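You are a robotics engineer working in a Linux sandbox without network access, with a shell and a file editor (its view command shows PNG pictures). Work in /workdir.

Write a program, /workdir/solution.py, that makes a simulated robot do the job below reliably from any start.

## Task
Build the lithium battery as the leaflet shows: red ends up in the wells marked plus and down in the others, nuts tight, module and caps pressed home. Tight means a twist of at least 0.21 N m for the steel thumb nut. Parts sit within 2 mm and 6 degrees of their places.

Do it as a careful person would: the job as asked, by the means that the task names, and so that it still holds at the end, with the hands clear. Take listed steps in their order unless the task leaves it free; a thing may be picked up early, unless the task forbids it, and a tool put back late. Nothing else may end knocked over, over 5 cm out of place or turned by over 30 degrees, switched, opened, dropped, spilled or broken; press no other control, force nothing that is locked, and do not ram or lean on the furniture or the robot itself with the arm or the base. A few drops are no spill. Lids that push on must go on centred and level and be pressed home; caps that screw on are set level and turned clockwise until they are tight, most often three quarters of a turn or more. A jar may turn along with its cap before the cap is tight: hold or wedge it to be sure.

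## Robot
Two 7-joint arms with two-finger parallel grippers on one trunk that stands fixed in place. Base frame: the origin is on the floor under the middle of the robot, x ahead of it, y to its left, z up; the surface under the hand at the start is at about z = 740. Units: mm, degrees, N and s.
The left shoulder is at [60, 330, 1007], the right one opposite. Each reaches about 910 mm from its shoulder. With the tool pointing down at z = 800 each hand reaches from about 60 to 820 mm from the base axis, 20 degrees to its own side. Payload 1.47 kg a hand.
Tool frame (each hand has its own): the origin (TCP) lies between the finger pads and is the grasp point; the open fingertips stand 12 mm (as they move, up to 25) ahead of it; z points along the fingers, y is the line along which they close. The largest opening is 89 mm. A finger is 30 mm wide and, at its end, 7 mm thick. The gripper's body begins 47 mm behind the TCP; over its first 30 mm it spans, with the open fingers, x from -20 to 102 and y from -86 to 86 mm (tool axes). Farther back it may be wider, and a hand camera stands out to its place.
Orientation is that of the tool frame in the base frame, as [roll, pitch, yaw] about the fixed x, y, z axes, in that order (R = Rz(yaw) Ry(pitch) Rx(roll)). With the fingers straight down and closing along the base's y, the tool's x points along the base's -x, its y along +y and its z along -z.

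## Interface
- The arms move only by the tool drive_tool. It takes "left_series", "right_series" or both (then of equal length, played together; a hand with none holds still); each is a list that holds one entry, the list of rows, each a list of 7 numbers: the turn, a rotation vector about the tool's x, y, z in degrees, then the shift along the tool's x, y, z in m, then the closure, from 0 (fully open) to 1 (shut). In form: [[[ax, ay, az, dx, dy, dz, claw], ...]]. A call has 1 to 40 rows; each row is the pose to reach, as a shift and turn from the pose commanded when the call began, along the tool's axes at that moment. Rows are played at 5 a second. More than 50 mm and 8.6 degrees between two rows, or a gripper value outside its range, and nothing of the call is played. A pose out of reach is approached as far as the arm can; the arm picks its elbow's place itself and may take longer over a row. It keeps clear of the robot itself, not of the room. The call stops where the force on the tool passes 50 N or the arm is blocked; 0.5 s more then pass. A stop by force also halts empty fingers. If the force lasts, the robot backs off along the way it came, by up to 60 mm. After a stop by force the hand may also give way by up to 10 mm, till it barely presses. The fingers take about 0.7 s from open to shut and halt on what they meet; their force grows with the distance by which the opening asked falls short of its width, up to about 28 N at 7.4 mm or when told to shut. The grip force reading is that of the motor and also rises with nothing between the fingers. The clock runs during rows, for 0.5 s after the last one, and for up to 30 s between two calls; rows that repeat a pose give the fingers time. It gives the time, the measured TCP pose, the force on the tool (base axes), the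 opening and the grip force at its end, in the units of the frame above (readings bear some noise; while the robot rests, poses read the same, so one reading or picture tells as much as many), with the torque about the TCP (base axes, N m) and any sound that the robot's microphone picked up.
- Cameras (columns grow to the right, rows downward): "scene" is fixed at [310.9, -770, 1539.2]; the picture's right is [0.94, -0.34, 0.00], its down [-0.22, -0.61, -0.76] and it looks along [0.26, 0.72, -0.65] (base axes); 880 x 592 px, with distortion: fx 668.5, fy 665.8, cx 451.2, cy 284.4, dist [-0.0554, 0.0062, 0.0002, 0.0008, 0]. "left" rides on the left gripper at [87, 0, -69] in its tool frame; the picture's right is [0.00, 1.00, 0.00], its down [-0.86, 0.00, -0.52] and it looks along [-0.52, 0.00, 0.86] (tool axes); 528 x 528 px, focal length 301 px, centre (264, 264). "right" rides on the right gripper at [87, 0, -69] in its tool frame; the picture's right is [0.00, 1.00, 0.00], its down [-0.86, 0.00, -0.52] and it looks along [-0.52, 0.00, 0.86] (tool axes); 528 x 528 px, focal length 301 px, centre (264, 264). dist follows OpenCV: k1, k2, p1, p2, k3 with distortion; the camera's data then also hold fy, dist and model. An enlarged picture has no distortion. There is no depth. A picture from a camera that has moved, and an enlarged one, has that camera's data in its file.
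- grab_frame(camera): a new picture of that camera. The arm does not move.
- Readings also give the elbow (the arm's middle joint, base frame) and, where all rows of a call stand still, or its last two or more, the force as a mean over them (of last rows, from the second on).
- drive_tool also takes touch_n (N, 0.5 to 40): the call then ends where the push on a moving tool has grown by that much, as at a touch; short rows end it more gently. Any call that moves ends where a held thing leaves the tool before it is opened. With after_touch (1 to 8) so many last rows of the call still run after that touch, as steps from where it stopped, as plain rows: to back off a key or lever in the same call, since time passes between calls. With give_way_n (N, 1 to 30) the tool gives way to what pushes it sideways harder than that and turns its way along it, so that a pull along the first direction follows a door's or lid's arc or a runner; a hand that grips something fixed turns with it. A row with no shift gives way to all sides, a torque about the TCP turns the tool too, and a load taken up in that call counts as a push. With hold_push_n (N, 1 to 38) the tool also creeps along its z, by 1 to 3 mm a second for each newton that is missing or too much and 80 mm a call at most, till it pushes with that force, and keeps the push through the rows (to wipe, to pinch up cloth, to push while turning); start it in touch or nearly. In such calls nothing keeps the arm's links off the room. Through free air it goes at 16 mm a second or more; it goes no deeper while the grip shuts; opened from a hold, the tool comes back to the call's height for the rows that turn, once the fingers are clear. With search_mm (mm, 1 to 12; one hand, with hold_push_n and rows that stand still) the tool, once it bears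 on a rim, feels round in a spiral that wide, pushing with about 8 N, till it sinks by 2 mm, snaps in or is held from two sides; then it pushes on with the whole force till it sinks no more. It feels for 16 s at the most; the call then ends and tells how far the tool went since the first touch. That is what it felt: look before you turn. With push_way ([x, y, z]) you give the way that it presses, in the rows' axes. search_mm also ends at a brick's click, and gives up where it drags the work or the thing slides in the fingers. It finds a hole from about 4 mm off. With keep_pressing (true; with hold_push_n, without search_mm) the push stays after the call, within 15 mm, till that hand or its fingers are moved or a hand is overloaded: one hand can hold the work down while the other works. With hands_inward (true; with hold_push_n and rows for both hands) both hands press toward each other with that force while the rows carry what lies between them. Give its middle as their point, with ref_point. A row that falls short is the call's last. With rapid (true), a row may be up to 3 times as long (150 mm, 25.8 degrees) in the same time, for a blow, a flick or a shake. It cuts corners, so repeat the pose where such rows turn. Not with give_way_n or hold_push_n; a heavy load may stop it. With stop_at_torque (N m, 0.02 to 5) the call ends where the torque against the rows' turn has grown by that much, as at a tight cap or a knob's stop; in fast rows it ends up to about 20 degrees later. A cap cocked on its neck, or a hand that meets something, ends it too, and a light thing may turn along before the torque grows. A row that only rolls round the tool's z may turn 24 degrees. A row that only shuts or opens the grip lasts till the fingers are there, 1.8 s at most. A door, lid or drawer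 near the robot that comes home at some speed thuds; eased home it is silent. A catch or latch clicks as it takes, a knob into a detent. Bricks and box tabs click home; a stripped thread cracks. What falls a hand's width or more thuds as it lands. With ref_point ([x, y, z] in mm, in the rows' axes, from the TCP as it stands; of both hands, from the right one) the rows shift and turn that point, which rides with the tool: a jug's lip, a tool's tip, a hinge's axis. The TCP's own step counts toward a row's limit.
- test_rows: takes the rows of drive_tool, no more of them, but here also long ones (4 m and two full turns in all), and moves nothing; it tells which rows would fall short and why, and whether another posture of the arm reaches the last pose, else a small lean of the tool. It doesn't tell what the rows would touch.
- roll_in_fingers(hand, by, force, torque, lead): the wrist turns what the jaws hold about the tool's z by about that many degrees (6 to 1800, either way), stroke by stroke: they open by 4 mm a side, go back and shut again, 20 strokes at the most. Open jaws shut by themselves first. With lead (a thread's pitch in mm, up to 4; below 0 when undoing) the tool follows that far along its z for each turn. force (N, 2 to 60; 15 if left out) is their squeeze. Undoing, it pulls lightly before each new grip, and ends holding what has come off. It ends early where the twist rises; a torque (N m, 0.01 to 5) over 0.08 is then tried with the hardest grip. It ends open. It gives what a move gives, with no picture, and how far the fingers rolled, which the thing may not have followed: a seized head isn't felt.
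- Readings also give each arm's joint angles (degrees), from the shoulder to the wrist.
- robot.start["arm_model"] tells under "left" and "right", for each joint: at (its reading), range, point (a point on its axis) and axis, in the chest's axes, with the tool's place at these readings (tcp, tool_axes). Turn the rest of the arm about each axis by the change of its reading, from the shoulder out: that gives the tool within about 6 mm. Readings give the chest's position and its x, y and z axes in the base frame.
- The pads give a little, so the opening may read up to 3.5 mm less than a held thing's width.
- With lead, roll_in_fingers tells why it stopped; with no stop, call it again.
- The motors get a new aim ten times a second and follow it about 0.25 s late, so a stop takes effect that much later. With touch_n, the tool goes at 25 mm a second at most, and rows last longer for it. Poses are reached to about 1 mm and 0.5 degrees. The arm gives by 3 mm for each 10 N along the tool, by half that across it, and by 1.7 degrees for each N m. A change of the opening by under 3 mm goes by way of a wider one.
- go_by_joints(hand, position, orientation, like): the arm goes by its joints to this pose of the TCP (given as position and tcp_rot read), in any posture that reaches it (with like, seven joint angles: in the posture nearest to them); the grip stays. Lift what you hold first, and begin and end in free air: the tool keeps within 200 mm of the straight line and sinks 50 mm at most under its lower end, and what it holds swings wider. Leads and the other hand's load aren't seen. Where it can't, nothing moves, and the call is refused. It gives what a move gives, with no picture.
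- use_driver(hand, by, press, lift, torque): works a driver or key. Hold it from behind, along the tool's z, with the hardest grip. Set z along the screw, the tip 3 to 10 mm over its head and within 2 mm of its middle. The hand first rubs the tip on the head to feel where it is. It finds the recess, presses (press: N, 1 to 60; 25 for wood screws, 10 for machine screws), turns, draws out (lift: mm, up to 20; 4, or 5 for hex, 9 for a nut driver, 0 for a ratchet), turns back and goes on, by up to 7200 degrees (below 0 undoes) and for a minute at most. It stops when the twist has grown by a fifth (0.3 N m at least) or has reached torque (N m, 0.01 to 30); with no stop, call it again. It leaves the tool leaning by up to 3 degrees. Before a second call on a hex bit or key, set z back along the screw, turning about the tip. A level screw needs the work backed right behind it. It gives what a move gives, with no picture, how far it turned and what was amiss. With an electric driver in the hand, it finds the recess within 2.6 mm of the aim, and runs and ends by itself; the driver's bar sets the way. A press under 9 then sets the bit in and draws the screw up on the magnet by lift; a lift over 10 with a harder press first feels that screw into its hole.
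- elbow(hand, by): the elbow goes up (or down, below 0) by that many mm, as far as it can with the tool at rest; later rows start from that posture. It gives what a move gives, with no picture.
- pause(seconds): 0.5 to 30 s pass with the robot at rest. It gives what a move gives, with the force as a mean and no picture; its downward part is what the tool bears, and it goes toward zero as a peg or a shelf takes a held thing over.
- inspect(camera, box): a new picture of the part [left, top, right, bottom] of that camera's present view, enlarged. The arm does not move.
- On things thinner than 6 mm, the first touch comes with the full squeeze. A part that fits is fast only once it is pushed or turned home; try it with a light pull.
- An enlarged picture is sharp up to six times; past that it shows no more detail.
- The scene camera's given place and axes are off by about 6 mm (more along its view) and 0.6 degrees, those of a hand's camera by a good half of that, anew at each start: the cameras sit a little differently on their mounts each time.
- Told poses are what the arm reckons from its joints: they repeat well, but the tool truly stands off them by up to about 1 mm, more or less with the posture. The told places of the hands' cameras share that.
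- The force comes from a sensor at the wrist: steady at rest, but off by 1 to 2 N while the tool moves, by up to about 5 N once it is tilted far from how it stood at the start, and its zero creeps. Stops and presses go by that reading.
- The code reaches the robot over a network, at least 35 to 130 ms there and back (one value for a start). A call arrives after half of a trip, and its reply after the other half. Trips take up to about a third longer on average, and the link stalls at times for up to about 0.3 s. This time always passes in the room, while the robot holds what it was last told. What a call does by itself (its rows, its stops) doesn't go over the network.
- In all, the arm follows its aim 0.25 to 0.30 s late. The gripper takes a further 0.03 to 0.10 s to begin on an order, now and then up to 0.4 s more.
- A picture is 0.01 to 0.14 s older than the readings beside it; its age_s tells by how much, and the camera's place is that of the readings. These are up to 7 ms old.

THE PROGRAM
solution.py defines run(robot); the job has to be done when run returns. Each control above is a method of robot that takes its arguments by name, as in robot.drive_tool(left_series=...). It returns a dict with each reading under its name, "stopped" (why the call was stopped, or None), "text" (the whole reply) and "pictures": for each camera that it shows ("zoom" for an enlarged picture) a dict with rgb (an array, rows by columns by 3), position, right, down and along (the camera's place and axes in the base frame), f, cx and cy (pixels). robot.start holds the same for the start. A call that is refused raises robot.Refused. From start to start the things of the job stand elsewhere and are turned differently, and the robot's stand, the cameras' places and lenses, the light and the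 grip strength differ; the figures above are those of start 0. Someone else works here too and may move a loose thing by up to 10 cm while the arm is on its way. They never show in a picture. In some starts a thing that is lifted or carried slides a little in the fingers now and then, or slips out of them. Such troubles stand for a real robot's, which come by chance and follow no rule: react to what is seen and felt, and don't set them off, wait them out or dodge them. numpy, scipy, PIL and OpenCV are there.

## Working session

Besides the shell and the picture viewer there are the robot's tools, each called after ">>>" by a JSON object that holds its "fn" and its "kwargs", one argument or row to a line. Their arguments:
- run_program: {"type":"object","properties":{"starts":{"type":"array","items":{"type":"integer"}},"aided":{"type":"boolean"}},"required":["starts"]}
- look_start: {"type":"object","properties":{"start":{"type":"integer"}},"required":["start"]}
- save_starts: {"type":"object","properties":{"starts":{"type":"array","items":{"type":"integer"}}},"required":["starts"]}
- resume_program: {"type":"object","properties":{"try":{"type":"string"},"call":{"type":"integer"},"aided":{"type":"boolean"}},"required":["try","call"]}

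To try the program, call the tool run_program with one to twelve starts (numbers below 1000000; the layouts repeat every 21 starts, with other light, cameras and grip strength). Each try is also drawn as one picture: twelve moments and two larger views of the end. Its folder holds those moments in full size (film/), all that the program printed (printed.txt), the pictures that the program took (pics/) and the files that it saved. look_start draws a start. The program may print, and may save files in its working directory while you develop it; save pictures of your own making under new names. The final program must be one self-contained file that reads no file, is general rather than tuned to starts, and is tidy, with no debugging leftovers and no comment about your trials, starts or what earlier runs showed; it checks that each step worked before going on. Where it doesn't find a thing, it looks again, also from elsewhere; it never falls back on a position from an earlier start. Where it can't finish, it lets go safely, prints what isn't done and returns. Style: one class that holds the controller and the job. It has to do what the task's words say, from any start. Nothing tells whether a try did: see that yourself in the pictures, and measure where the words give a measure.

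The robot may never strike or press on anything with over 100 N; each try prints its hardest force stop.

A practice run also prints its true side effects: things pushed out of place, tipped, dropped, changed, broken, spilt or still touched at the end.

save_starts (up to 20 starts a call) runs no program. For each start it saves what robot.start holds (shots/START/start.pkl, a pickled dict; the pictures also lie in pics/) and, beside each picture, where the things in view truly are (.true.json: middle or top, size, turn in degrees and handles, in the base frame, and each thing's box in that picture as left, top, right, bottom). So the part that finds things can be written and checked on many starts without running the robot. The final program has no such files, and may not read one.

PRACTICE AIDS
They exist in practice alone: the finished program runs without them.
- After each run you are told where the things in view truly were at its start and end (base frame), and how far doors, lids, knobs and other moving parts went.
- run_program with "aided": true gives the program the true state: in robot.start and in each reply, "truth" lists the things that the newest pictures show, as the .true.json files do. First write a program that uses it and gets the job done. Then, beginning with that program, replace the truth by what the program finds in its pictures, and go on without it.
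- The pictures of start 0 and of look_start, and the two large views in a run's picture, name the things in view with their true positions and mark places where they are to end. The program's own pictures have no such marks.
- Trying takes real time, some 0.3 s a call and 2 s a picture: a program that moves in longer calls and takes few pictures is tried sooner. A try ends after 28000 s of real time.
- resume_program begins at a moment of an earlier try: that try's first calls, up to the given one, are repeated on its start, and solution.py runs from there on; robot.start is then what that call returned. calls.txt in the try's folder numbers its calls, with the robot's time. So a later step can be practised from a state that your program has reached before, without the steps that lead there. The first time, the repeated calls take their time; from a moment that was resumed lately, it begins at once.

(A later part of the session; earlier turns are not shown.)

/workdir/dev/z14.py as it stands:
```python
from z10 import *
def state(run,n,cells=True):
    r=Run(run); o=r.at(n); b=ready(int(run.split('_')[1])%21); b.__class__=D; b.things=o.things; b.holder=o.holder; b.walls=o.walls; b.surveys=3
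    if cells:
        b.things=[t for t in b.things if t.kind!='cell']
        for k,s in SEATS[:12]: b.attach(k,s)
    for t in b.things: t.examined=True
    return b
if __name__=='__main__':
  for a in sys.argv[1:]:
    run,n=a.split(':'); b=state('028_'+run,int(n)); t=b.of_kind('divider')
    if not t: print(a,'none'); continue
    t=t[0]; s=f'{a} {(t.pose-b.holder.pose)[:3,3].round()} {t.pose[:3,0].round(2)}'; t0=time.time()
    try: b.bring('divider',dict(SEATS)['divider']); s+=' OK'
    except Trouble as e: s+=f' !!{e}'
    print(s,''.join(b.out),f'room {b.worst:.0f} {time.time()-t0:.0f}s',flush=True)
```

```bash
cd /workdir && cat src/a_head.py
```

```text
"""Builds the lithium battery of the leaflet with a two-armed robot.

Every part is a small model of boxes and rods.  The hand cameras find the parts
by their outlines; a planner picks the hand, the grip and, where a part lies the
wrong way or too far off, a place to set it down and take it anew.  Each step is
checked by touch, sound or sight before the next one begins.

Lengths are in mm, angles in degrees, poses are 4 x 4 matrices.
"""
import time
from collections import Counter
from functools import partial
from itertools import product
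from types import SimpleNamespace as Record

import cv2
import numpy as np
from scipy.ndimage import maximum_filter1d
from scipy.sparse import csr_matrix
from scipy.sparse.csgraph import dijkstra
from scipy.spatial import KDTree
from scipy.spatial.transform import Rotation

X, Y, Z = np.eye(3)
TABLE, TRAY_TOP, CRUISE = 740.0, 751.0, 885.0  # heights; the hands travel above the last one
WIDEST = 88.9  # the fingers' greatest opening
SKIM, SAFELY_IN = 10.0, 150.0  # room enough above a thing, and from the table's front edge
HANDS = ("left", "right")
OTHER = dict(zip(HANDS, HANDS[::-1]))
# How far a pose may be off, as shifts and turns: of a thing that rests on the floor, and of any other.
RESTING, LOOSE = (9, 9, 0.1, 0.1, 0.1, 12), (9, 9, 6, 12, 12, 12)
# The same in the tool's axes: of a part as it was gripped, and of one that has slid between the pads.
GRIPPED, SLID = (2, 0.5, 0.3, 0.5, 2, 0.5), (9, 0.5, 9, 1, 15, 1)
GIVE = np.array([0.15, 0.15, 0.3])  # of the arm, in mm per N along the tool's axes
NUDGES = 1.2 * np.array([0 * X, 0 * X, X, -X, Y, -Y])


def frame(turn=(0, 0, 0), shift=(0, 0, 0)):
    """Poses from rotation vectors and shifts."""
    turn, shift = np.broadcast_arrays(np.asarray(turn, float), np.asarray(shift, float))
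    pose = np.zeros(turn.shape[:-1] + (4, 4))
    matrices = Rotation.from_rotvec(np.radians(turn.reshape(-1, 3))).as_matrix()
    pose[..., :3, :3] = matrices.reshape(turn.shape + (3,))
    pose[..., :3, 3] = shift
    pose[..., 3, 3] = 1
    return pose


def turned(axis, angles):
    return frame(np.multiply.outer(angles, axis))


def shifted(shift):
    return frame(shift=shift)


def raised(pose, height):
    return shifted(height * Z) @ pose


def inverse(pose):
    result = np.array(pose)
    result[..., :3, :3] = np.swapaxes(pose[..., :3, :3], -1, -2)
    result[..., :3, 3] = -(result[..., :3, :3] @ pose[..., :3, 3:])[..., 0]
    return result


def spun(pose, vectors):
    return vectors @ np.swapaxes(pose[..., :3, :3], -1, -2)


def placed(pose, points):
    offset = pose[..., :3, 3]
    return spun(pose, points) + (offset if pose.ndim == 2 else offset[..., None, :])


def turn_of(pose):
    return np.degrees(Rotation.from_matrix(pose[..., :3, :3]).as_rotvec())


def length(vectors):
    return np.linalg.norm(vectors, axis=-1)


def angle_between(a, b):
    return np.degrees(np.arccos(np.clip((a * b).sum(-1), -1, 1)))


def lattice(*ranges):
    return np.stack(np.meshgrid(*ranges, indexing="ij"), -1).reshape(-1, len(ranges))


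def about(pose, turn, point):
    """The pose after a turn (base axes) about a point."""
    return frame(turn, point) @ shifted(-np.asarray(point)) @ pose


def tool_at(position, heading=0.0, tilt=0.0):
    """Fingers down with the camera toward the heading; a tilt swings the fingertips that way."""
    return shifted(position) @ turned(Z, heading) @ turned(Y, -tilt) @ turned(X, 180)


def levelled(pose, height):
    return frame(np.degrees(np.arctan2(pose[1, 0], pose[0, 0])) * Z, (*pose[:2, 3], height))


def camera_of(picture):
    return np.vstack([np.column_stack([picture[key] for key in ("right", "down", "along", "position")]), (0, 0, 0, 1)])


# ---------------------------------------------------------------- shapes
# A colour is the direction, in log RGB, in which a face differs from what lies beside it.
RED, BLUE, GREEN = np.array([[1.4, -1.4, 0], [-1.6, 0, 1.6], [-2, 2, 0]])
YELLOW, LIGHT = np.array([[-1.5, 3, -1.5], [0.8, 0.8, 0.8]])
DARK, UNWOODEN, ANY = -LIGHT, 1.6 * BLUE, np.zeros(3)


def edge(points, normal, hidden, outward, colour, radius=0.0):
    """Edge samples of a face.  They show while its normal faces the camera and `hidden` does not."""
    tangent = np.cross(normal, outward) if np.any(normal) else outward
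    columns = np.broadcast_arrays(points, tangent, normal, hidden, colour)
    return np.hstack([*columns, np.full((len(points), 1), radius)])


def spread(extent):
    count = int(np.clip(0.75 * extent ** 0.7, 1, 26))
    return ((np.arange(count) + 0.5) / count - 0.5) * extent


def block(x, y, z0, z1, size_x, size_y, sides=None, top=None, rounding=0.0):
    """A box, or a flat mark where z0 == z1; `sides` colours its outline, `top` its upper face."""
    centre, half = np.array([x, y, (z0 + z1) / 2]), np.array([size_x, size_y, z1 - z0]) / 2
    core, samples = half - rounding, []
    for i, j, s, t in lattice(range(3), range(3), (1, -1), (1, -1)):
        marked = top is not None and (i, s) == (2, 1)
        if i != j and (marked or sides is not None):
            normal, outward, k = s * np.eye(3)[i], t * np.eye(3)[j], 3 - i - j
            points = centre + core * (normal + outward) + np.outer(spread(2 * core[k]), np.eye(3)[k])
            samples.append(edge(points, normal, outward * (not marked), outward, top if marked else sides, rounding))
    return [[*centre, *half, 0]] * bool(z1 > z0), samples


def rod(x, y, z0, z1, diameter, sides=None, top=None, bottom=None, rounding=(0.0, 0.0)):
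    """An upright cylinder, or a round mark where z0 == z1; `rounding` is for its lower and upper rim."""
    centre, radius = np.array([x, y, (z0 + z1) / 2]), diameter / 2
    angles = np.linspace(0, 2 * np.pi, int(np.clip(1.25 * diameter, 10, 24)), endpoint=False)
    radial, samples = np.c_[np.cos(angles), np.sin(angles), 0 * angles], []
    for normal, face, fillet in ((-Z, bottom, rounding[0]), (Z, top, rounding[1])):
        points = centre + radial * (radius - fillet) + normal * ((z1 - z0) / 2 - fillet)
        if face is not None:
            samples.append(edge(points, normal, 0 * Z, radial, face, fillet))
        elif sides is not None:
            samples.append(edge(points, normal, radial, radial, sides, fillet))
        if sides is not None:
            samples.append(edge(points, radial, normal, normal, sides, fillet))
            axis = centre + np.outer(spread(z1 - z0 - 2 * max(rounding)), Z)
            samples.append(edge(axis, 0 * Z, 0 * Z, normal, sides, radius))
    return [[*centre, radius, radius, (z1 - z0) / 2, 1]] * bool(z1 > z0), samples


def skin(solids, spacing):
    """Points on the surfaces of solids."""
    clouds = []
    for *centre, a, b, c, is_rod in solids:
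        half = np.array([a, b, c])
        points = lattice(*[np.linspace(-1, 1, int(np.ceil(2 * h / spacing)) + 1) for h in half])
        points = points[abs(points).max(1) == 1]
        if is_rod:
            points[:, :2] *= (abs(points[:, :2]).max(1) / (length(points[:, :2]) + 1e-9))[:, None]
        clouds.append(centre + points * half)
    return np.vstack(clouds)


def shape(kind, pieces, rests, step, cue=None, rotary=False):
    """A model.  It is looked for in its `rests` (turns), every `step` mm where its middle shows the `cue`."""
    solids = np.array([solid for piece in pieces for solid in piece[0]], float)
    samples = np.vstack([rows for piece in pieces for rows in piece[1]])
    hull, core = (skin(solids * np.r_[1, 1, 1, [share] * 3, 1], max(4, solids[:, 3:6].max() / 12)) for share in (1, 0.7))
    return Record(kind=kind, solids=solids, samples=samples, hull=hull, core=core, size=length(hull).max(),
                  corners=[skin([solid], 12 if solid[6] else 999) for solid in solids],
                  rests=rests, step=step, cue=cue, rotary=rotary, fallen=False, haunt=None)


def varied(record, **changes):
    return Record(**{**vars(record), **changes})


def rolled(rolls, count, widest=180, pitches=(0,)):
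    """Turns by each roll about y, then by each pitch about x, and then by `count` yaws."""
    yaw, pitch, roll = lattice(((np.arange(count) + count % 2 / 2) / count * 2 - 1) * widest, pitches, rolls).T
    return turned(Z, yaw) @ turned(X, pitch) @ turned(Y, roll)


ENDWISE = turned(Y, np.array([0.0, 180.0]))
# Wells in the leaflet's order, back row first: x, y and whether the red end is up.
WELLS = [(33 - 66 * row, 100 - 40 * i, (i + row) % 2 == 0) for row in range(2) for i in range(6)]
WELL_FLOOR, LID_SEAT, STUD_Y, STUD_TOP = 9.0, 71.0, 137.0, 95.0
CONNECTOR_TOP, TERMINALS = 27.5, {"black cap": (-33, 98), "red cap": (-33, -98)}
SMALL_PARTS, BASES = ("nut", "module", *TERMINALS), ("holder", "lid")


def well_signs(x, y, plus):
    z = WELL_FLOOR + 0.6
    if plus:
        return [rod(x, y, z, z, 26, top=RED), block(x, y, z, z, 4, 16, top=LIGHT), block(x, y, z, z, 16, 4, top=LIGHT)]
    return [rod(x, y, z, z, 26, top=LIGHT), block(x, y, z, z, 4, 16, top=DARK)]


def cap(kind, colour):
    return shape(kind, [rod(0, 0, -10, 9.6, 19.7, colour, rounding=(1.3, 3)), rod(0, 0, -10, -10, 10.5, bottom=DARK)],
                 np.r_[ENDWISE, rolled([90], 12)], 4, colour, rotary=True)


SHAPES = {model.kind: model for model in (
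    shape("tray",
          [block(0, 0, 0, 11, 340, 720), block(0, 0, 11, 11, 320, 700, top=UNWOODEN)]
          + [rod(x, y, 11, 17, 42.3, top=-UNWOODEN) for x, y in lattice((-95, -29, 37, 103), (201, 263, 325))]
          + [block(x, -296, 11, 23, 6, 80, top=-UNWOODEN) for x in (88, 110)]
          + [block(x, -200, 11, 33, 24, 24) for x in (-60, 80)],
          rolled([0], 12, 24), 12),
    shape("leaflet",
          [([], block(0, 0, 0, 320, 4, 410, UNWOODEN)[1])]
          + [block(0, 0, 0.8 * i ** 2, 0.8 * (i + 1) ** 2, 4, 410) for i in range(20)], rolled([30], 10, 25), 16),
    shape("holder",
          [block(0, 0, 0, 6, 116, 310, DARK), block(-36, -136, 6, 6, 36, 30, top=RED),
           block(0, 0, 6, WELL_FLOOR, 106, 240)]
          + [block(x, 0, 6, 27.5, 3.5, 240) for x in (-51.25, -14.75, 14.75, 51.25)]
          + [block(x, y, 6, 27.5, 40, 7) for x, y in lattice((33, -33), np.linspace(-120, 120, 7))]
          + [block(0, y, 6, 40, 12, 16) for y in (98, -98)]
          + [rod(0, y, 6, STUD_TOP, 8) for y in (STUD_Y, -STUD_Y)]
          + [sign for well in WELLS for sign in well_signs(*well)],
          rolled([0], 20, 50), 7),
    shape("lid",
          [block(0, 0, 8, 13, 106, 310, DARK), block(0, 0, 13, CONNECTOR_TOP, 24, 60, top=LIGHT),
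           block(0, 11, CONNECTOR_TOP, CONNECTOR_TOP, 4.2, 18.2, top=DARK),
           block(0, -14, CONNECTOR_TOP, CONNECTOR_TOP, 4.2, 10.2, top=DARK),
           rod(-33, -98, 13, 14.5, 28, top=RED), rod(-33, 98, 13, 14.5, 28, top=ANY)]
          + [block(x, 0, 0, 8, 2, 310) for x in (52, -52)]
          + [block(x, y, 14, 14, 16, 56, top=LIGHT) for x, y in ((33, 80), (33, 0), (33, -80), (-33, 40), (-33, -40))]
          + [rod(0, y, 13, 13, 9.6, top=DARK) for y in (STUD_Y, -STUD_Y)]
          + [rod(x, y, 14.5, 30, 9, ANY, rounding=(0, 1.2)) for x, y in TERMINALS.values()],
          rolled([0], 60), 8, LIGHT),
    shape("divider",
          [block(0, 0, -33, 33, 2, 200, YELLOW)], rolled([0, 90], 60, 90), 5, YELLOW),
    shape("cell",
          [rod(0, 0, -35, 26.5, 32.2, BLUE, rounding=(1.1, 0)), rod(0, 0, 26.5, 34.8, 32.5, RED, rounding=(0, 0.9)),
           rod(0, 0, 35.3, 35.3, 12.8, top=-RED), rod(0, 0, -35.3, -35.3, 27.5, bottom=ANY)],
          np.r_[ENDWISE, rolled([90], 20)], 6, BLUE, rotary=True),
    shape("module",
          [block(0, 0, -8, 8, 29.6, 67.6, GREEN, rounding=1.2), block(0, -22, 8, 8, 22.2, 16.2, top=-GREEN),
           block(0, 11, -18, -8, 3.8, 18, DARK), block(0, -14, -18, -8, 3.8, 10, DARK)],
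          np.r_[rolled([0, 36, -36, 90, -90, 180], 24), rolled([0], 24, pitches=(25, -25))], 5, GREEN),
    cap("red cap", RED),
    cap("black cap", DARK),
    shape("nut",
          [rod(0, 0, -1, 11, 27.2, ANY, top=ANY), rod(0, 0, -11, -1, 16, ANY, bottom=ANY),
           rod(0, 0, 11, 11, 8.6, top=DARK), rod(0, 0, -11, -11, 8.6, bottom=DARK)],
          np.r_[ENDWISE, rolled([90, 65], 12)], 4, ANY, rotary=True),
)}
# In its place between the cells, only the divider's bright upper edge shows well.
SEATED = {**SHAPES, "divider": shape("divider", [block(0, 0, -33, 33, 2, 200, top=LIGHT)], None, None)}
# The same models as they are looked for on or against other things; the large ones only in a `haunt` at the holder.
FALLEN = {kind: varied(SHAPES[kind], fallen=True, **changes) for kind, changes in {
    "cell": dict(rests=np.r_[ENDWISE, rolled(range(18, 180, 18), 20)]),
    "divider": dict(rests=rolled(range(-30, 31, 15), 3, 6, range(-16, 17, 8)), step=8, cue=None, haunt=(16, 60)),
    "lid": dict(rests=rolled(range(-75, 76, 15), 5, 12), step=10, cue=None, haunt=(120, 30)),
    "module": dict(rests=rolled(range(0, 360, 30), 16, 180, range(-60, 61, 30)), step=6),
    **dict.fromkeys(("nut", *TERMINALS), {}),
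}.items()}
# With a cue, the haunt lies where the cue's colour is seen.
TOPPLED = varied(FALLEN["divider"], rests=rolled(range(-75, 91, 15), 5, 12.5, range(-24, 25, 8)), cue=YELLOW, haunt=(20, 36))
COUNTS = {"tray": 1, "leaflet": 1, "lid": 1, "holder": 1, "divider": 1, "cell": 12,
          "module": 1, "red cap": 1, "black cap": 1, "nut": 2}


def fingertip(gap):
    """How far the fingertips stand ahead of the TCP."""
    return np.sqrt(55 ** 2 - (gap / 2 - 9) ** 2) - 30.04


def finger_solids(gap):
    tip, inner = fingertip(gap), gap / 2
    return np.array([block(0, side * (inner + y), tip - z0, tip - z1, width, thick)[0][0] for side in (1, -1)
                     for y, z0, z1, width, thick in ((3.5, 38, 0, 30, 7), (10, 38, 10, 16, 6))])


def hand_solids(gap):
    """The gripper without its fingers: links, body, camera and wrist."""
    tip, inner = fingertip(gap), gap / 2
    links = [block(0, side * (inner + y), tip - z0, tip - z1, 24, thick) for side in (1, -1)
             for y, z0, z1, thick in ((14, 50, 26, 22), (18, 62, 38, 36), (22, 80, 50, 52))]
    body = [block(7, 0, -80, -47, 56, 104), block(-43, 0, -115, -80, 26, 34), block(96, 0, -98, -64, 36, 26),
            block(-1, 0, -155, -80, 74, 104), block(60, 0, -128, -88, 50, 16), rod(0, 0, -290, -155, 90)]
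    return np.array([piece[0][0] for piece in links + body])


def entry(solids, origin, direction, shrink=0.0):
    """For each solid and ray, after how many direction lengths the ray enters it (inf if it misses)."""
    solids = solids[:, None]
    origin, half = origin - solids[..., :3], np.maximum(solids[..., 3:6] - shrink, 0.1)
    direction = np.where(abs(direction) < 1e-9, 1e-9, direction)
    near, far = (-half * np.sign(direction) - origin) / direction, (half * np.sign(direction) - origin) / direction
    near, far = near.max(-1), far.min(-1)
    a = (direction[..., :2] ** 2).sum(-1)
    middle = -(origin[..., :2] * direction[..., :2]).sum(-1) / a
    spare = half[..., 0] ** 2 - ((origin[..., :2] + middle[..., None] * direction[..., :2]) ** 2).sum(-1)
    chord = np.where(solids[..., 6] > 0, np.sign(spare) * np.sqrt(abs(spare) / a), np.inf)
    near, far = np.maximum(near, middle - chord), np.minimum(far, middle + chord)
    return np.where((near < far) & (far > 0), near, np.inf)


# ---------------------------------------------------------------- heights
GRID_ORIGIN, GRID_SIZE = np.array([-100, -900]), np.array([1300, 1800])


def relief_of(things):
    """The heights of things on a 1 mm grid over the workplace, kept by the margin they are widened by."""
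    tops = [placed(thing.pose, corners) for thing in things for corners in thing.shape.corners]
    heights = np.full(GRID_SIZE, TABLE, np.float32)
    for points in sorted(tops, key=lambda points: points[:, 2].max()):
        polygon = cv2.convexHull(((points[:, :2] - GRID_ORIGIN)[:, ::-1] * 8).astype(np.int32))
        cv2.fillConvexPoly(heights, polygon, points[:, 2].max(), shift=3)
    return {0: heights}


def under(relief, points, margin=0):
    """The greatest height within `margin` of each point."""
    if margin not in relief:
        form = cv2.MORPH_ELLIPSE if margin < 10 else cv2.MORPH_RECT
        relief[margin] = cv2.dilate(relief[0], cv2.getStructuringElement(form, (2 * margin + 1,) * 2))
    cells = np.clip((points[..., :2] - GRID_ORIGIN + 0.5).astype(int), 0, GRID_SIZE - 1)
    return relief[margin][cells[..., 0], cells[..., 1]]


def clearance(relief, poses, points, margin):
    """For each pose, how far the points that ride with it are above everything."""
    batches = (placed(batch, points) for batch in np.array_split(poses, len(poses) // 500 + 1))
    return np.concatenate([(cloud[..., 2] - under(relief, cloud, margin)).min(-1) for cloud in batches])
```

```bash
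cd /workdir && cat src/a_more.py
```

```text
# ---------------------------------------------------------------- grips
def hand_points(*gaps):
    """Points on the hand at each of these openings."""
    return Record(tips=skin(finger_solids(gaps[0])[::2], 99), fingers=skin(np.vstack([*map(finger_solids, gaps)]), 7),
                  front=skin(np.r_[hand_solids(gaps[0])[:6], hand_solids(gaps[-1])[:9]], 14),
                  back=skin(hand_solids(0)[9:], 24))


def pinch(kind, closings, width, face, enough, depths, sides=(0,), turns=np.arange(0, 360, 7.5), spare=10.0, cost=0.0):
    """The tool poses, in a part's axes, that pinch it along the y axes of the `closings`, and what each costs.

    `face` is the extent in x and z of what the pads can press on, `enough` the share of it that holds well.
    """
    contacts = lattice(*[np.linspace(-0.5, 0.5, min(int(size) + 1, 41)) * size for size in (face[0], 0, face[1])])
    body, tip, grips, costs = skin(SHAPES[kind].solids, 5), fingertip(width), [], []
    depth, side = lattice(depths, sides).T[..., None]
    for closing in closings:
        for turn in turned(Y, np.array(turns, float)):
            x, _, z = spun(inverse(turn), contacts).T
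            end = z.min() + depth
            middle = (x * (z < end)).sum(1, keepdims=True) / (z < end).sum(1, keepdims=True) + side
            hold = ((abs(x - middle) < 14) & (z < end - 0.5) & (z > end - 38)).mean(1) / enough
            tools = closing @ turn @ shifted(np.c_[middle, 0 * end, end - tip])
            u, v, w = np.moveaxis(placed(inverse(tools), body), -1, 0)
            on_palm = w < np.where(abs(u) < 45, tip - 50, -55)
            on_finger = (abs(v) > width / 2 + 0.6) & (abs(u) < 17) & (w < tip + 1.5)
            good = (hold > 0.25) & ~(on_palm | on_finger).any(1)
            grips.append(tools[good])
            costs.append((cost + 10 * (1 - np.minimum(hold, 1)) ** 2 + (side[:, 0] / 14) ** 2 - 0.2 * np.minimum(hold, 1.3))[good])
    return Record(width=width, opening=width + spare, grips=np.concatenate(grips), costs=np.concatenate(costs),
                  points=hand_points(width, width + spare))


def both_ways(turn=(0, 0, 0), shift=(0, 0, 0)):
    return frame(turn, shift) @ turned(Z, np.array([0.0, 180.0]))


def small_pinches(kind, middle, width, height, enough):
    """Plain pinches of a small round part, and finely spaced ones by a corner of the pads that can turn it over."""
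    alike = kind, [shifted(middle * Z)], width, (0, height), enough
    return [pinch(*alike, (6, 9, 12, 15, 19), (-11, -7, 0, 7, 11)),
            pinch(*alike, np.arange(4, 17, 1.5), np.arange(-13, 14, 2), lattice((30, 60), (0, 90, 180, 270)).sum(1))]


def edge_pinch():
    """The tool poses that take a fallen divider by its long edges, with the fingertips just short of its lower face."""
    aside, pitch, face, side = lattice(np.arange(-90, 91, 10), np.arange(-45, 46, 15), (0, 180), (0, 180)).T
    corner = np.outer(-15 * np.sign(pitch), X) + fingertip(66) * Z
    grips = (shifted(np.outer(aside, Y)) @ turned(Y, face + 90) @ turned(Z, side + 90) @ shifted(-2.5 * Z)
             @ turned(Y, pitch) @ shifted(-corner))
    return Record(width=66, opening=75, grips=grips, costs=abs(pitch) / 10 + (1 - abs(aside) / 90), points=hand_points(66, 75))


EDGEWISE = edge_pinch()
PINCHES = {
    "cell": [pinch("cell", [frame()], 32, (0, 68), 0.32, (14, 19, 25, 33, 42), (-10, 0, 10)),
             pinch("cell", both_ways(90 * X), 70, (20, 20), 0.8, (13, 16, 19), (-12, -6, 0, 6, 12), [0], spare=12, cost=1)],
    "divider": [pinch("divider", both_ways(90 * Z, aside * Y), 2, (30, 66), 0.2, (11, 14, 17, 20), spare=8, cost=abs(aside) / 6)
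                for aside in (0, 25, -25, 50, -50, 80, -80)],
    "lid": [pinch("lid", both_ways(shift=20.25 * Z), 60, (24, 14.5), 0.8, (10, 12.5)),
            pinch("lid", both_ways(90 * Z, 20.25 * Z), 24, (30, 14.5), 0.8, (10, 12.5), cost=3)],
    "module": [pinch("module", both_ways(90 * Z), 29.6, (40, 16), 0.55, (10, 14, 18, 24), (-8, 0, 8)),
               pinch("module", both_ways(), 67.6, (29.6, 16), 0.75, (10, 14, 18, 24), (-8, 0, 8))],
    "nut": small_pinches("nut", 5, 27.2, 12, 0.9),
    **{kind: small_pinches(kind, 0, 19.7, 18, 0.7) for kind in TERMINALS},
}
# The turns that leave a part as it was, and those in which it can be set down on the way.
TWINS = {kind: turned(Z, np.arange(0.0, 360, 15 if SHAPES[kind].rotary else 180 if kind == "divider" else 360))
         for kind in PINCHES}
PARK_TURNS = {**{kind: np.r_[ENDWISE, rolled([90], 8)] for kind in PINCHES}, "divider": np.zeros((0, 4, 4)),
              "lid": rolled([0], 8), "module": rolled([36, -36, 90, -90, 180], 8)}
# How far the hand may lean, and how far the part may be off the hand's axis, when a part goes into its place.
LEAN_LIMITS = {"cell": (31, 99), "divider": (23, 99), "lid": (16, 99), "module": (23, 7), "nut": (3, 1),
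               "red cap": (23, 9), "black cap": (23, 9)}


REGRIP_COST = 4.0
# The surveys of the table in turn: how far to each side of its middle the cameras aim, how far from there in x and y
# parts are looked for, and the cameras' headings and tilts.
SURVEYS = ((225, (270, 500), ((55, 12), (-55, 12))), (225, (270, 500), ((0, 0), (-100, 20))),
           (350, (440, 690), ((55, 12), (-55, 12))), (110, (270, 385), ((0, 0), (0, 55))),
           (280, (440, 690), ((100, 20), (0, 45))))
# The thumb nuts: their thread, a stroke of the wrist and the fingers' opening.
PITCH, THREAD_LENGTH, STROKE, NUT_OPENING = 1.25, 7.0, 238.0, 37.0
# Twists in N m: of a nut that bears, of one that is tight with a margin, and the most that is applied.
BEARING, TIGHT, FIRM = 0.2, 0.24, 0.36


# Where each part goes, in the holder's axes and in the leaflet's order.
SEATS = ([("cell", shifted([x, y, WELL_FLOOR + 35]) @ ENDWISE[int(not red_up)]) for x, y, red_up in WELLS]
         + [("divider", shifted(42 * Z)), ("lid", shifted(LID_SEAT * Z))]
         + [("nut", shifted([0, y, LID_SEAT + 24.7])) for y in (STUD_Y, -STUD_Y)]
         + [("module", shifted((LID_SEAT + CONNECTOR_TOP + 8) * Z))]
         + [(kind, shifted([x, y, LID_SEAT + 24.5])) for kind, (x, y) in TERMINALS.items()])


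def joined(base, part, pose):
    """The model of a base with an upright or upturned part fixed on it, with the edges that show from above."""
    solids, samples = part.solids.copy(), part.samples.copy()
    solids[:, :3], samples[:, :3] = placed(pose, solids[:, :3]), placed(pose, samples[:, :3])
    samples[:, 3:12] = spun(pose, samples[:, 3:12].reshape(-1, 3)).reshape(-1, 9)
    showing = np.isinf(entry(solids, base.samples[:, :3], Z, -0.5)).all(0)
    pieces = (base.solids, [base.samples[showing]]), (solids, [samples[samples[:, 8] > 0.5]])
    return shape(base.kind, pieces, base.rests, base.step)


def refined(model):
    """The model with half the steps between the places and turns in which it is looked for."""
    return varied(model, rests=np.r_[model.rests, turned(Z, 15) @ model.rests], step=model.step / 2)


# ---------------------------------------------------------------- arms
# Balls that cover the hand, and the radii of all the points that `bones` gives.
HAND_BALLS = np.array([(0, 0, -230, 60), (0, 0, -130, 60), (0, 0, 5, 25), (95, 0, -80, 30), (0, 65, -60, 30), (0, -65, -60, 30)])
GIRTHS = np.r_[[60] * 7, HAND_BALLS[:, 3]]
# How far each stays within the table's edges at the walls; the fingertips may use the slit between table and wall.
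WALL_GAPS = np.r_[[20] * 7, 3, 3, -14, 3, 3, 3]


def link_moves(arm, joints):
    """How each link has moved from where the arm's model has it."""
    moves = frame((joints - arm.at)[..., None] * arm.axes, arm.points) @ shifted(-arm.points)
    for i in range(1, 7):
        moves[..., i, :, :] = moves[..., i - 1, :, :] @ moves[..., i, :, :]
    return moves


def tool_of(arm, joints):
    return link_moves(arm, joints)[..., 6, :, :] @ arm.tool


def bones(arm, joints):
    """Points along the forearm, the last of them the wrist, and then in the hand."""
    moves, elbow, wrist = link_moves(arm, joints), arm.points[3], arm.points[5]
    forearm = np.r_[elbow + np.outer((110, -110), arm.axes[3]), np.linspace(elbow, wrist, 5)]
    return np.concatenate([placed(moves[:, 3], forearm), placed(moves[:, 6] @ arm.tool, HAND_BALLS[:, :3])], 1)


def arm_of(model, chest):
    """An arm's chain, with the measures that it has when all joints read zero."""
    tool = shifted(model["tcp"])
    tool[:3, :3] = Rotation.from_matrix(np.transpose(model["tool_axes"])).as_matrix()
    axes = spun(chest, np.array(model["axis"]))
    arm = Record(at=np.array(model["at"]), points=placed(chest, np.array(model["point"])),
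                 axes=axes / length(axes)[:, None], tool=chest @ tool, mirror=np.sign(axes[0, 2]))
    moves = link_moves(arm, np.zeros(7))
    elbow, wrist = (placed(moves[i], arm.points[i]) for i in (3, 5))
    arm.upper, arm.fore = elbow - arm.points[1], wrist - elbow
    arm.wrist = placed(inverse(moves[6] @ arm.tool), wrist)
    arm.rest = postures(arm, tool_at(arm.points[1] * (0, 1.05, 0) + (500, 0, 1240)))
    forearm = bones(arm, arm.rest[None])[0]
    arm.resting = np.r_[forearm, np.linspace(arm.points[1] - 250 * Z, arm.points[1], 4), [(arm.points[1] + forearm[2]) / 2]]
    return arm


def postures(arm, tools, slack=0):
    """Joint angles for tool poses, with the third joint at zero so that the elbow stands up; nan if out of reach."""
    x, y, z, position = np.moveaxis(tools[..., :3, :], -1, 0)
    upper, fore = length(arm.upper), length(arm.fore)
    hub = position + arm.wrist[2] * z - arm.points[1]
    pointing, outward = hub * (1, 1, 0), 0 * hub
    for _ in range(8):
        last, outward = outward, pointing - (pointing * z).sum(-1, keepdims=True) * z
        outward /= length(outward)[..., None] + 1e-9
        wrist = hub + arm.wrist[0] * outward
        span, bearing = length(wrist), np.arctan2(wrist[..., 1], wrist[..., 0])
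        slope = np.arccos(wrist[..., 2] / span)
        shoulder = slope - np.arccos(np.clip((upper ** 2 + span ** 2 - fore ** 2) / (2 * upper * span), -1, 1))
        forearm = slope + np.arccos(np.clip((fore ** 2 + span ** 2 - upper ** 2) / (2 * fore * span), -1, 1))
        shoulder, forearm = shoulder - np.arctan2(*arm.upper[::2]), forearm - np.arctan2(*arm.fore[::2])
        pointing = np.stack([np.sin(forearm) * np.cos(bearing), np.sin(forearm) * np.sin(bearing), np.cos(forearm)], -1)
    level, hinge = np.stack([-np.sin(bearing), np.cos(bearing), 0 * bearing], -1), np.cross(outward, z)
    twist = np.arctan2((np.cross(level, hinge) * pointing).sum(-1), (level * hinge).sum(-1))
    bend, roll = np.arccos((pointing * z).sum(-1)), np.arctan2(-(outward * y).sum(-1), (outward * x).sum(-1))
    joints = np.degrees(np.stack([arm.mirror * bearing, shoulder, 0 * span, forearm - shoulder,
                                  arm.mirror * twist, bend, arm.mirror * roll], -1))
    within = (joints + slack > (-100, -70, -1, 36, -115, 12, -135)) & (joints - slack < (100, 100, 1, 174, 115, 135, 135))
    return np.where((within.all(-1) & (angle_between(last, outward) < 1))[..., None], joints, np.nan)


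def cheapest_route(spots, heights, risks):
    """Which spots lead from the first to the second with the least sum of risk times distance."""
    a, b = KDTree(spots).query_pairs(27, output_type="ndarray").T
    costs = (length(spots[a] - spots[b]) + abs(heights[a] - heights[b]) + 0.01) * (risks[a] + risks[b])
    _, onward = dijkstra(csr_matrix((costs, (a, b)), (len(spots),) * 2), False, 1, True)
    route = [0]
    while route[-1] != 1:
        route.append(onward[route[-1]])
    return route


class Trouble(Exception):
    """A step did not go as planned."""


class NoGrip(Trouble):
    """A part lies so that no plan brings it to its place."""


class Refusal(Trouble):
    """The robot did not take a call."""


class BatteryBuilder:
    """The controller of both arms and the job that it does."""
```

```bash
cd /workdir && grep -n -B12 -A6 "blocked" runs/030_start203/printed.txt | cut -c1-200 | head -60; cat dev/build.py; cat dev/z24.py | head -40
```

```text
1:Trouble: the right hand was stopped: stopped in row 19 (right hand): the arm was blocked; the commanded pose is now the measured one
import sys,glob,base64
src=''.join(open(f).read() for f in sorted(glob.glob('/workdir/src/*.py')))
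open('/workdir/dev/built.py','w').write(src)
if 'final' not in sys.argv:
    tr=open('/workdir/dev/trace.py').read()
    for a in sys.argv[1:]:
        if a.endswith('.pkl'): tr=tr.replace('_STATE = None','_STATE = %r'%base64.b64encode(open(a,'rb').read()).decode())
        if a.endswith('.py'): tr+=open(a).read()
    src+=tr
open('/workdir/solution.py','w').write(src); compile(src,'solution.py','exec'); print('built',len(src.splitlines()),'lines')
from z14 import *
b=state('029_123',520,cells=False); b.things=[t for t in b.things if t.kind!='cell']
for P in (shifted((443.9,664.5,756.1))@frame((-125.8,3.2,125.8)),):
  for k in (1,):
    b=state('029_123',520,cells=False); b.things=[t for t in b.things if t.kind!='cell']
    t=Record(kind='cell',shape=SHAPES['cell'],pose=P,examined=True); b.things.append(t); t0=time.time(); s=f'{P[:3,3]} {k}'
    try: b.bring('cell',SEATS[10+k][1]); s+=' OK'
    except Trouble as e: s+=f' !!{e}'
    print(s,''.join(b.out),f'room {b.worst:.0f} {time.time()-t0:.0f}s',flush=True)
```

```bash
cd /workdir && ls runs/030_start203 | head; cat dev/trace.py | head -70; (cd dev; timeout 100 python3 z24.py)
```

```text
calls.txt
film
film.png
fits.pkl
pics
printed.txt
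solution.py
state120.pkl
state160.pkl
state180.pkl


# ======================= DEV TRACE (not part of the final program) =======================
import pickle as _pk, time as _tm, traceback as _tb, base64 as _b64, zlib as _zl, sys as _sys
np.set_printoptions(suppress=True, precision=2, linewidth=200)
_LOG = open('trace.txt', 'w', buffering=1)
_STATE = None
def _log(*a): print(*a, file=_LOG)
def _rig(F): return f"{F[:3,3].round(1)} {turn_of(F).round(1)}"
def _txt(r): return ' | '.join(l for l in r['text'].split('\n') if l.strip() and not l.startswith(('left_', 'right_', 'chest', 'time_s', 'truth', 'left joints', 'right joints', 'stopped', 'zoom', 'picture', 'head pan')))[:260]
def _pack(b):
    d = {k: v for k, v in vars(b).items() if k not in ('robot', 'readings', 'shapes', '_fits')}
    names = {id(v): k for k, v in SHAPES.items()}
    class P(_pk.Pickler):
        def persistent_id(s, o):
            if id(o) in names: return names[id(o)]
            for k, ways in PINCHES.items() if isinstance(o, Record) else ():
                for i, w in enumerate(ways):
                    if w is o: return (k, i)
    import io; f = io.BytesIO(); P(f).dump(d); return _zl.compress(f.getvalue())
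def _unpack(data):
    import io
    class U(_pk.Unpickler):
        def persistent_load(s, k): return SHAPES[k] if isinstance(k, str) else PINCHES[k[0]][k[1]]
    return U(io.BytesIO(_zl.decompress(data))).load()
_Plain = BatteryBuilder
class BatteryBuilder(_Plain):
    def __init__(self, robot):
        self._fits = open('fits.pkl', 'wb'); self._recovering = False
        if _STATE:
            vars(self).update(_unpack(_b64.b64decode(_STATE))); self.robot, self.readings = robot, dict(robot.start)
            self.holder.shape.kind = 'holder'; self._resumed = True; self._np = 0; self.called = time.monotonic(); self.offered = getattr(self, 'offered', False); self.mistaken = getattr(self, 'mistaken', [])
            self._recovering = False; self.holder.shape.fallen = False; self.walls = np.array([self.brink + 700, self.holder.pose[1, 3] + 655]); self.seated = getattr(self, 'seated', SEATS[:19 - sum(self.to_come[k] for k in FALLEN)])
            self.to_come = {k: self.to_come[k] for k in COUNTS}; [vars(t.shape).update(haunt=getattr(t.shape,'haunt',None),core=getattr(t.shape,'core',t.shape.hull*.7)) for t in self.things]
            for t in self.things: t.examined = getattr(t, 'examined', False); t.shape.fallen = getattr(t.shape, 'fallen', False)
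        else:
            self._n = 0; self._np = 0; self._resumed = False; super().__init__(robot)
    def call(self, control, aim=None, may_stop=False, **a):
        self._n += 1
        try: r = super().call(control, aim, may_stop, **a)
        except Trouble as t:
            _log(f"  #{self._n} {control} TROUBLE {t} at {self.tool()[:3,3].round()} :: {_txt(self.readings)}"); raise
        if control == 'inspect':
            self._np += 1; self._pic = r['pictures']['zoom']
        elif control != 'pause' or _txt(r):
            o = {k: v for k, v in a.items() if not k.endswith('series') and k not in ('hand', 'position', 'orientation', 'like', 'push_way', 'ref_point')}
            n = len(a.get(self.hand + '_series', [[]])[0])
            _log(f"  #{self._n} t{r['time_s']:.0f} {self.hand[0]} {control[:5]}{n or ''} {self.tool()[:3,3].round(1)} g{self.read('finger_gap'):.1f} F{self.read('ft_force')} Mz{self.read('moment')[2]:.2f} {o or ''} {'STOP ' + str(r['stopped'])[:50] if r['stopped'] else ''} {_txt(r)}")
        return r
    def look(self, *a):
        v = super().look(*a); v.n = self._n
        cv2.imwrite(f'v{self._n}.jpg', self._pic['rgb'][:, :, ::-1], [cv2.IMWRITE_JPEG_QUALITY, 96])
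        _pk.dump(('view', self._n, {k: x for k, x in self._pic.items() if k != 'rgb'}, self.hand, self.tool(), float(self.read('finger_gap'))), self._fits)
        self._fits.flush(); return v
    def follow(self, thing, views, *a, **k):
        before = thing.pose; r = super().follow(thing, views, *a, **k)
        _pk.dump(('follow', [v.n for v in views], thing.kind, before, thing.pose, dict(self.mount)), self._fits)
        if r is False or thing.kind == 'holder' or (self.load and thing is self.load.thing) or length((thing.pose - before)[:3, 3]) > 3 or thing is getattr(self, '_target', None) or not any(t is thing for t in self.things):
            _log(f"    follow {thing.kind} {r} q{thing.quality:.2f} n{thing.seen} d{(thing.pose - before)[:3, 3].round(1)} r{turn_of(thing.pose @ inverse(before)).round(1)} at {thing.pose[:3,3].round(1)} v{[v.n for v in views][:3]}")
        return r
    def check_load(self, views):
        t = self.load.thing; before = t.pose; self._qs = []; super().check_load(views)
        _pk.dump(('follow', [v.n for v in views], t.kind, before, t.pose, dict(self.mount)), self._fits)
        _log(f"    LOAD {t.kind} q{np.array(self._qs)} d{(t.pose - before)[:3, 3].round(1)} r{turn_of(t.pose @ inverse(before)).round(1)} v{[v.n for v in views]}")
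    def fit(self, things, *a, **k):
        super().fit(things, *a, **k); self._qs = getattr(self, '_qs', [])[-5:] + [things[0].quality]
    def search(self, model, views, *a):
        kind = model[0].kind + '+' * (model[0].step < 3.5) + '*' * model[-1].fallen; t0 = _tm.process_time(); r = super().search(model, views, *a)
        _log(f"    search {kind} v{[v.n for v in views][:3]} {_tm.process_time() - t0:.1f}s:", '; '.join(f"{t.pose[:3,3].round(1)} t{angle_between(t.pose[:3,2], Z):.0f} q{t.quality:.2f} n{t.seen}{'*' * t.shape.fallen}" for t in r)); return r
    def plan(self, things, *a, **k):
[443.9 664.5 756.1] 1 OK  l30/0w70h2.2> [l w70 at[ 6. 15. -0.] lean30] l60/30 [l w32 at[-14.   0.  25.] lean60] room 2 8s
```

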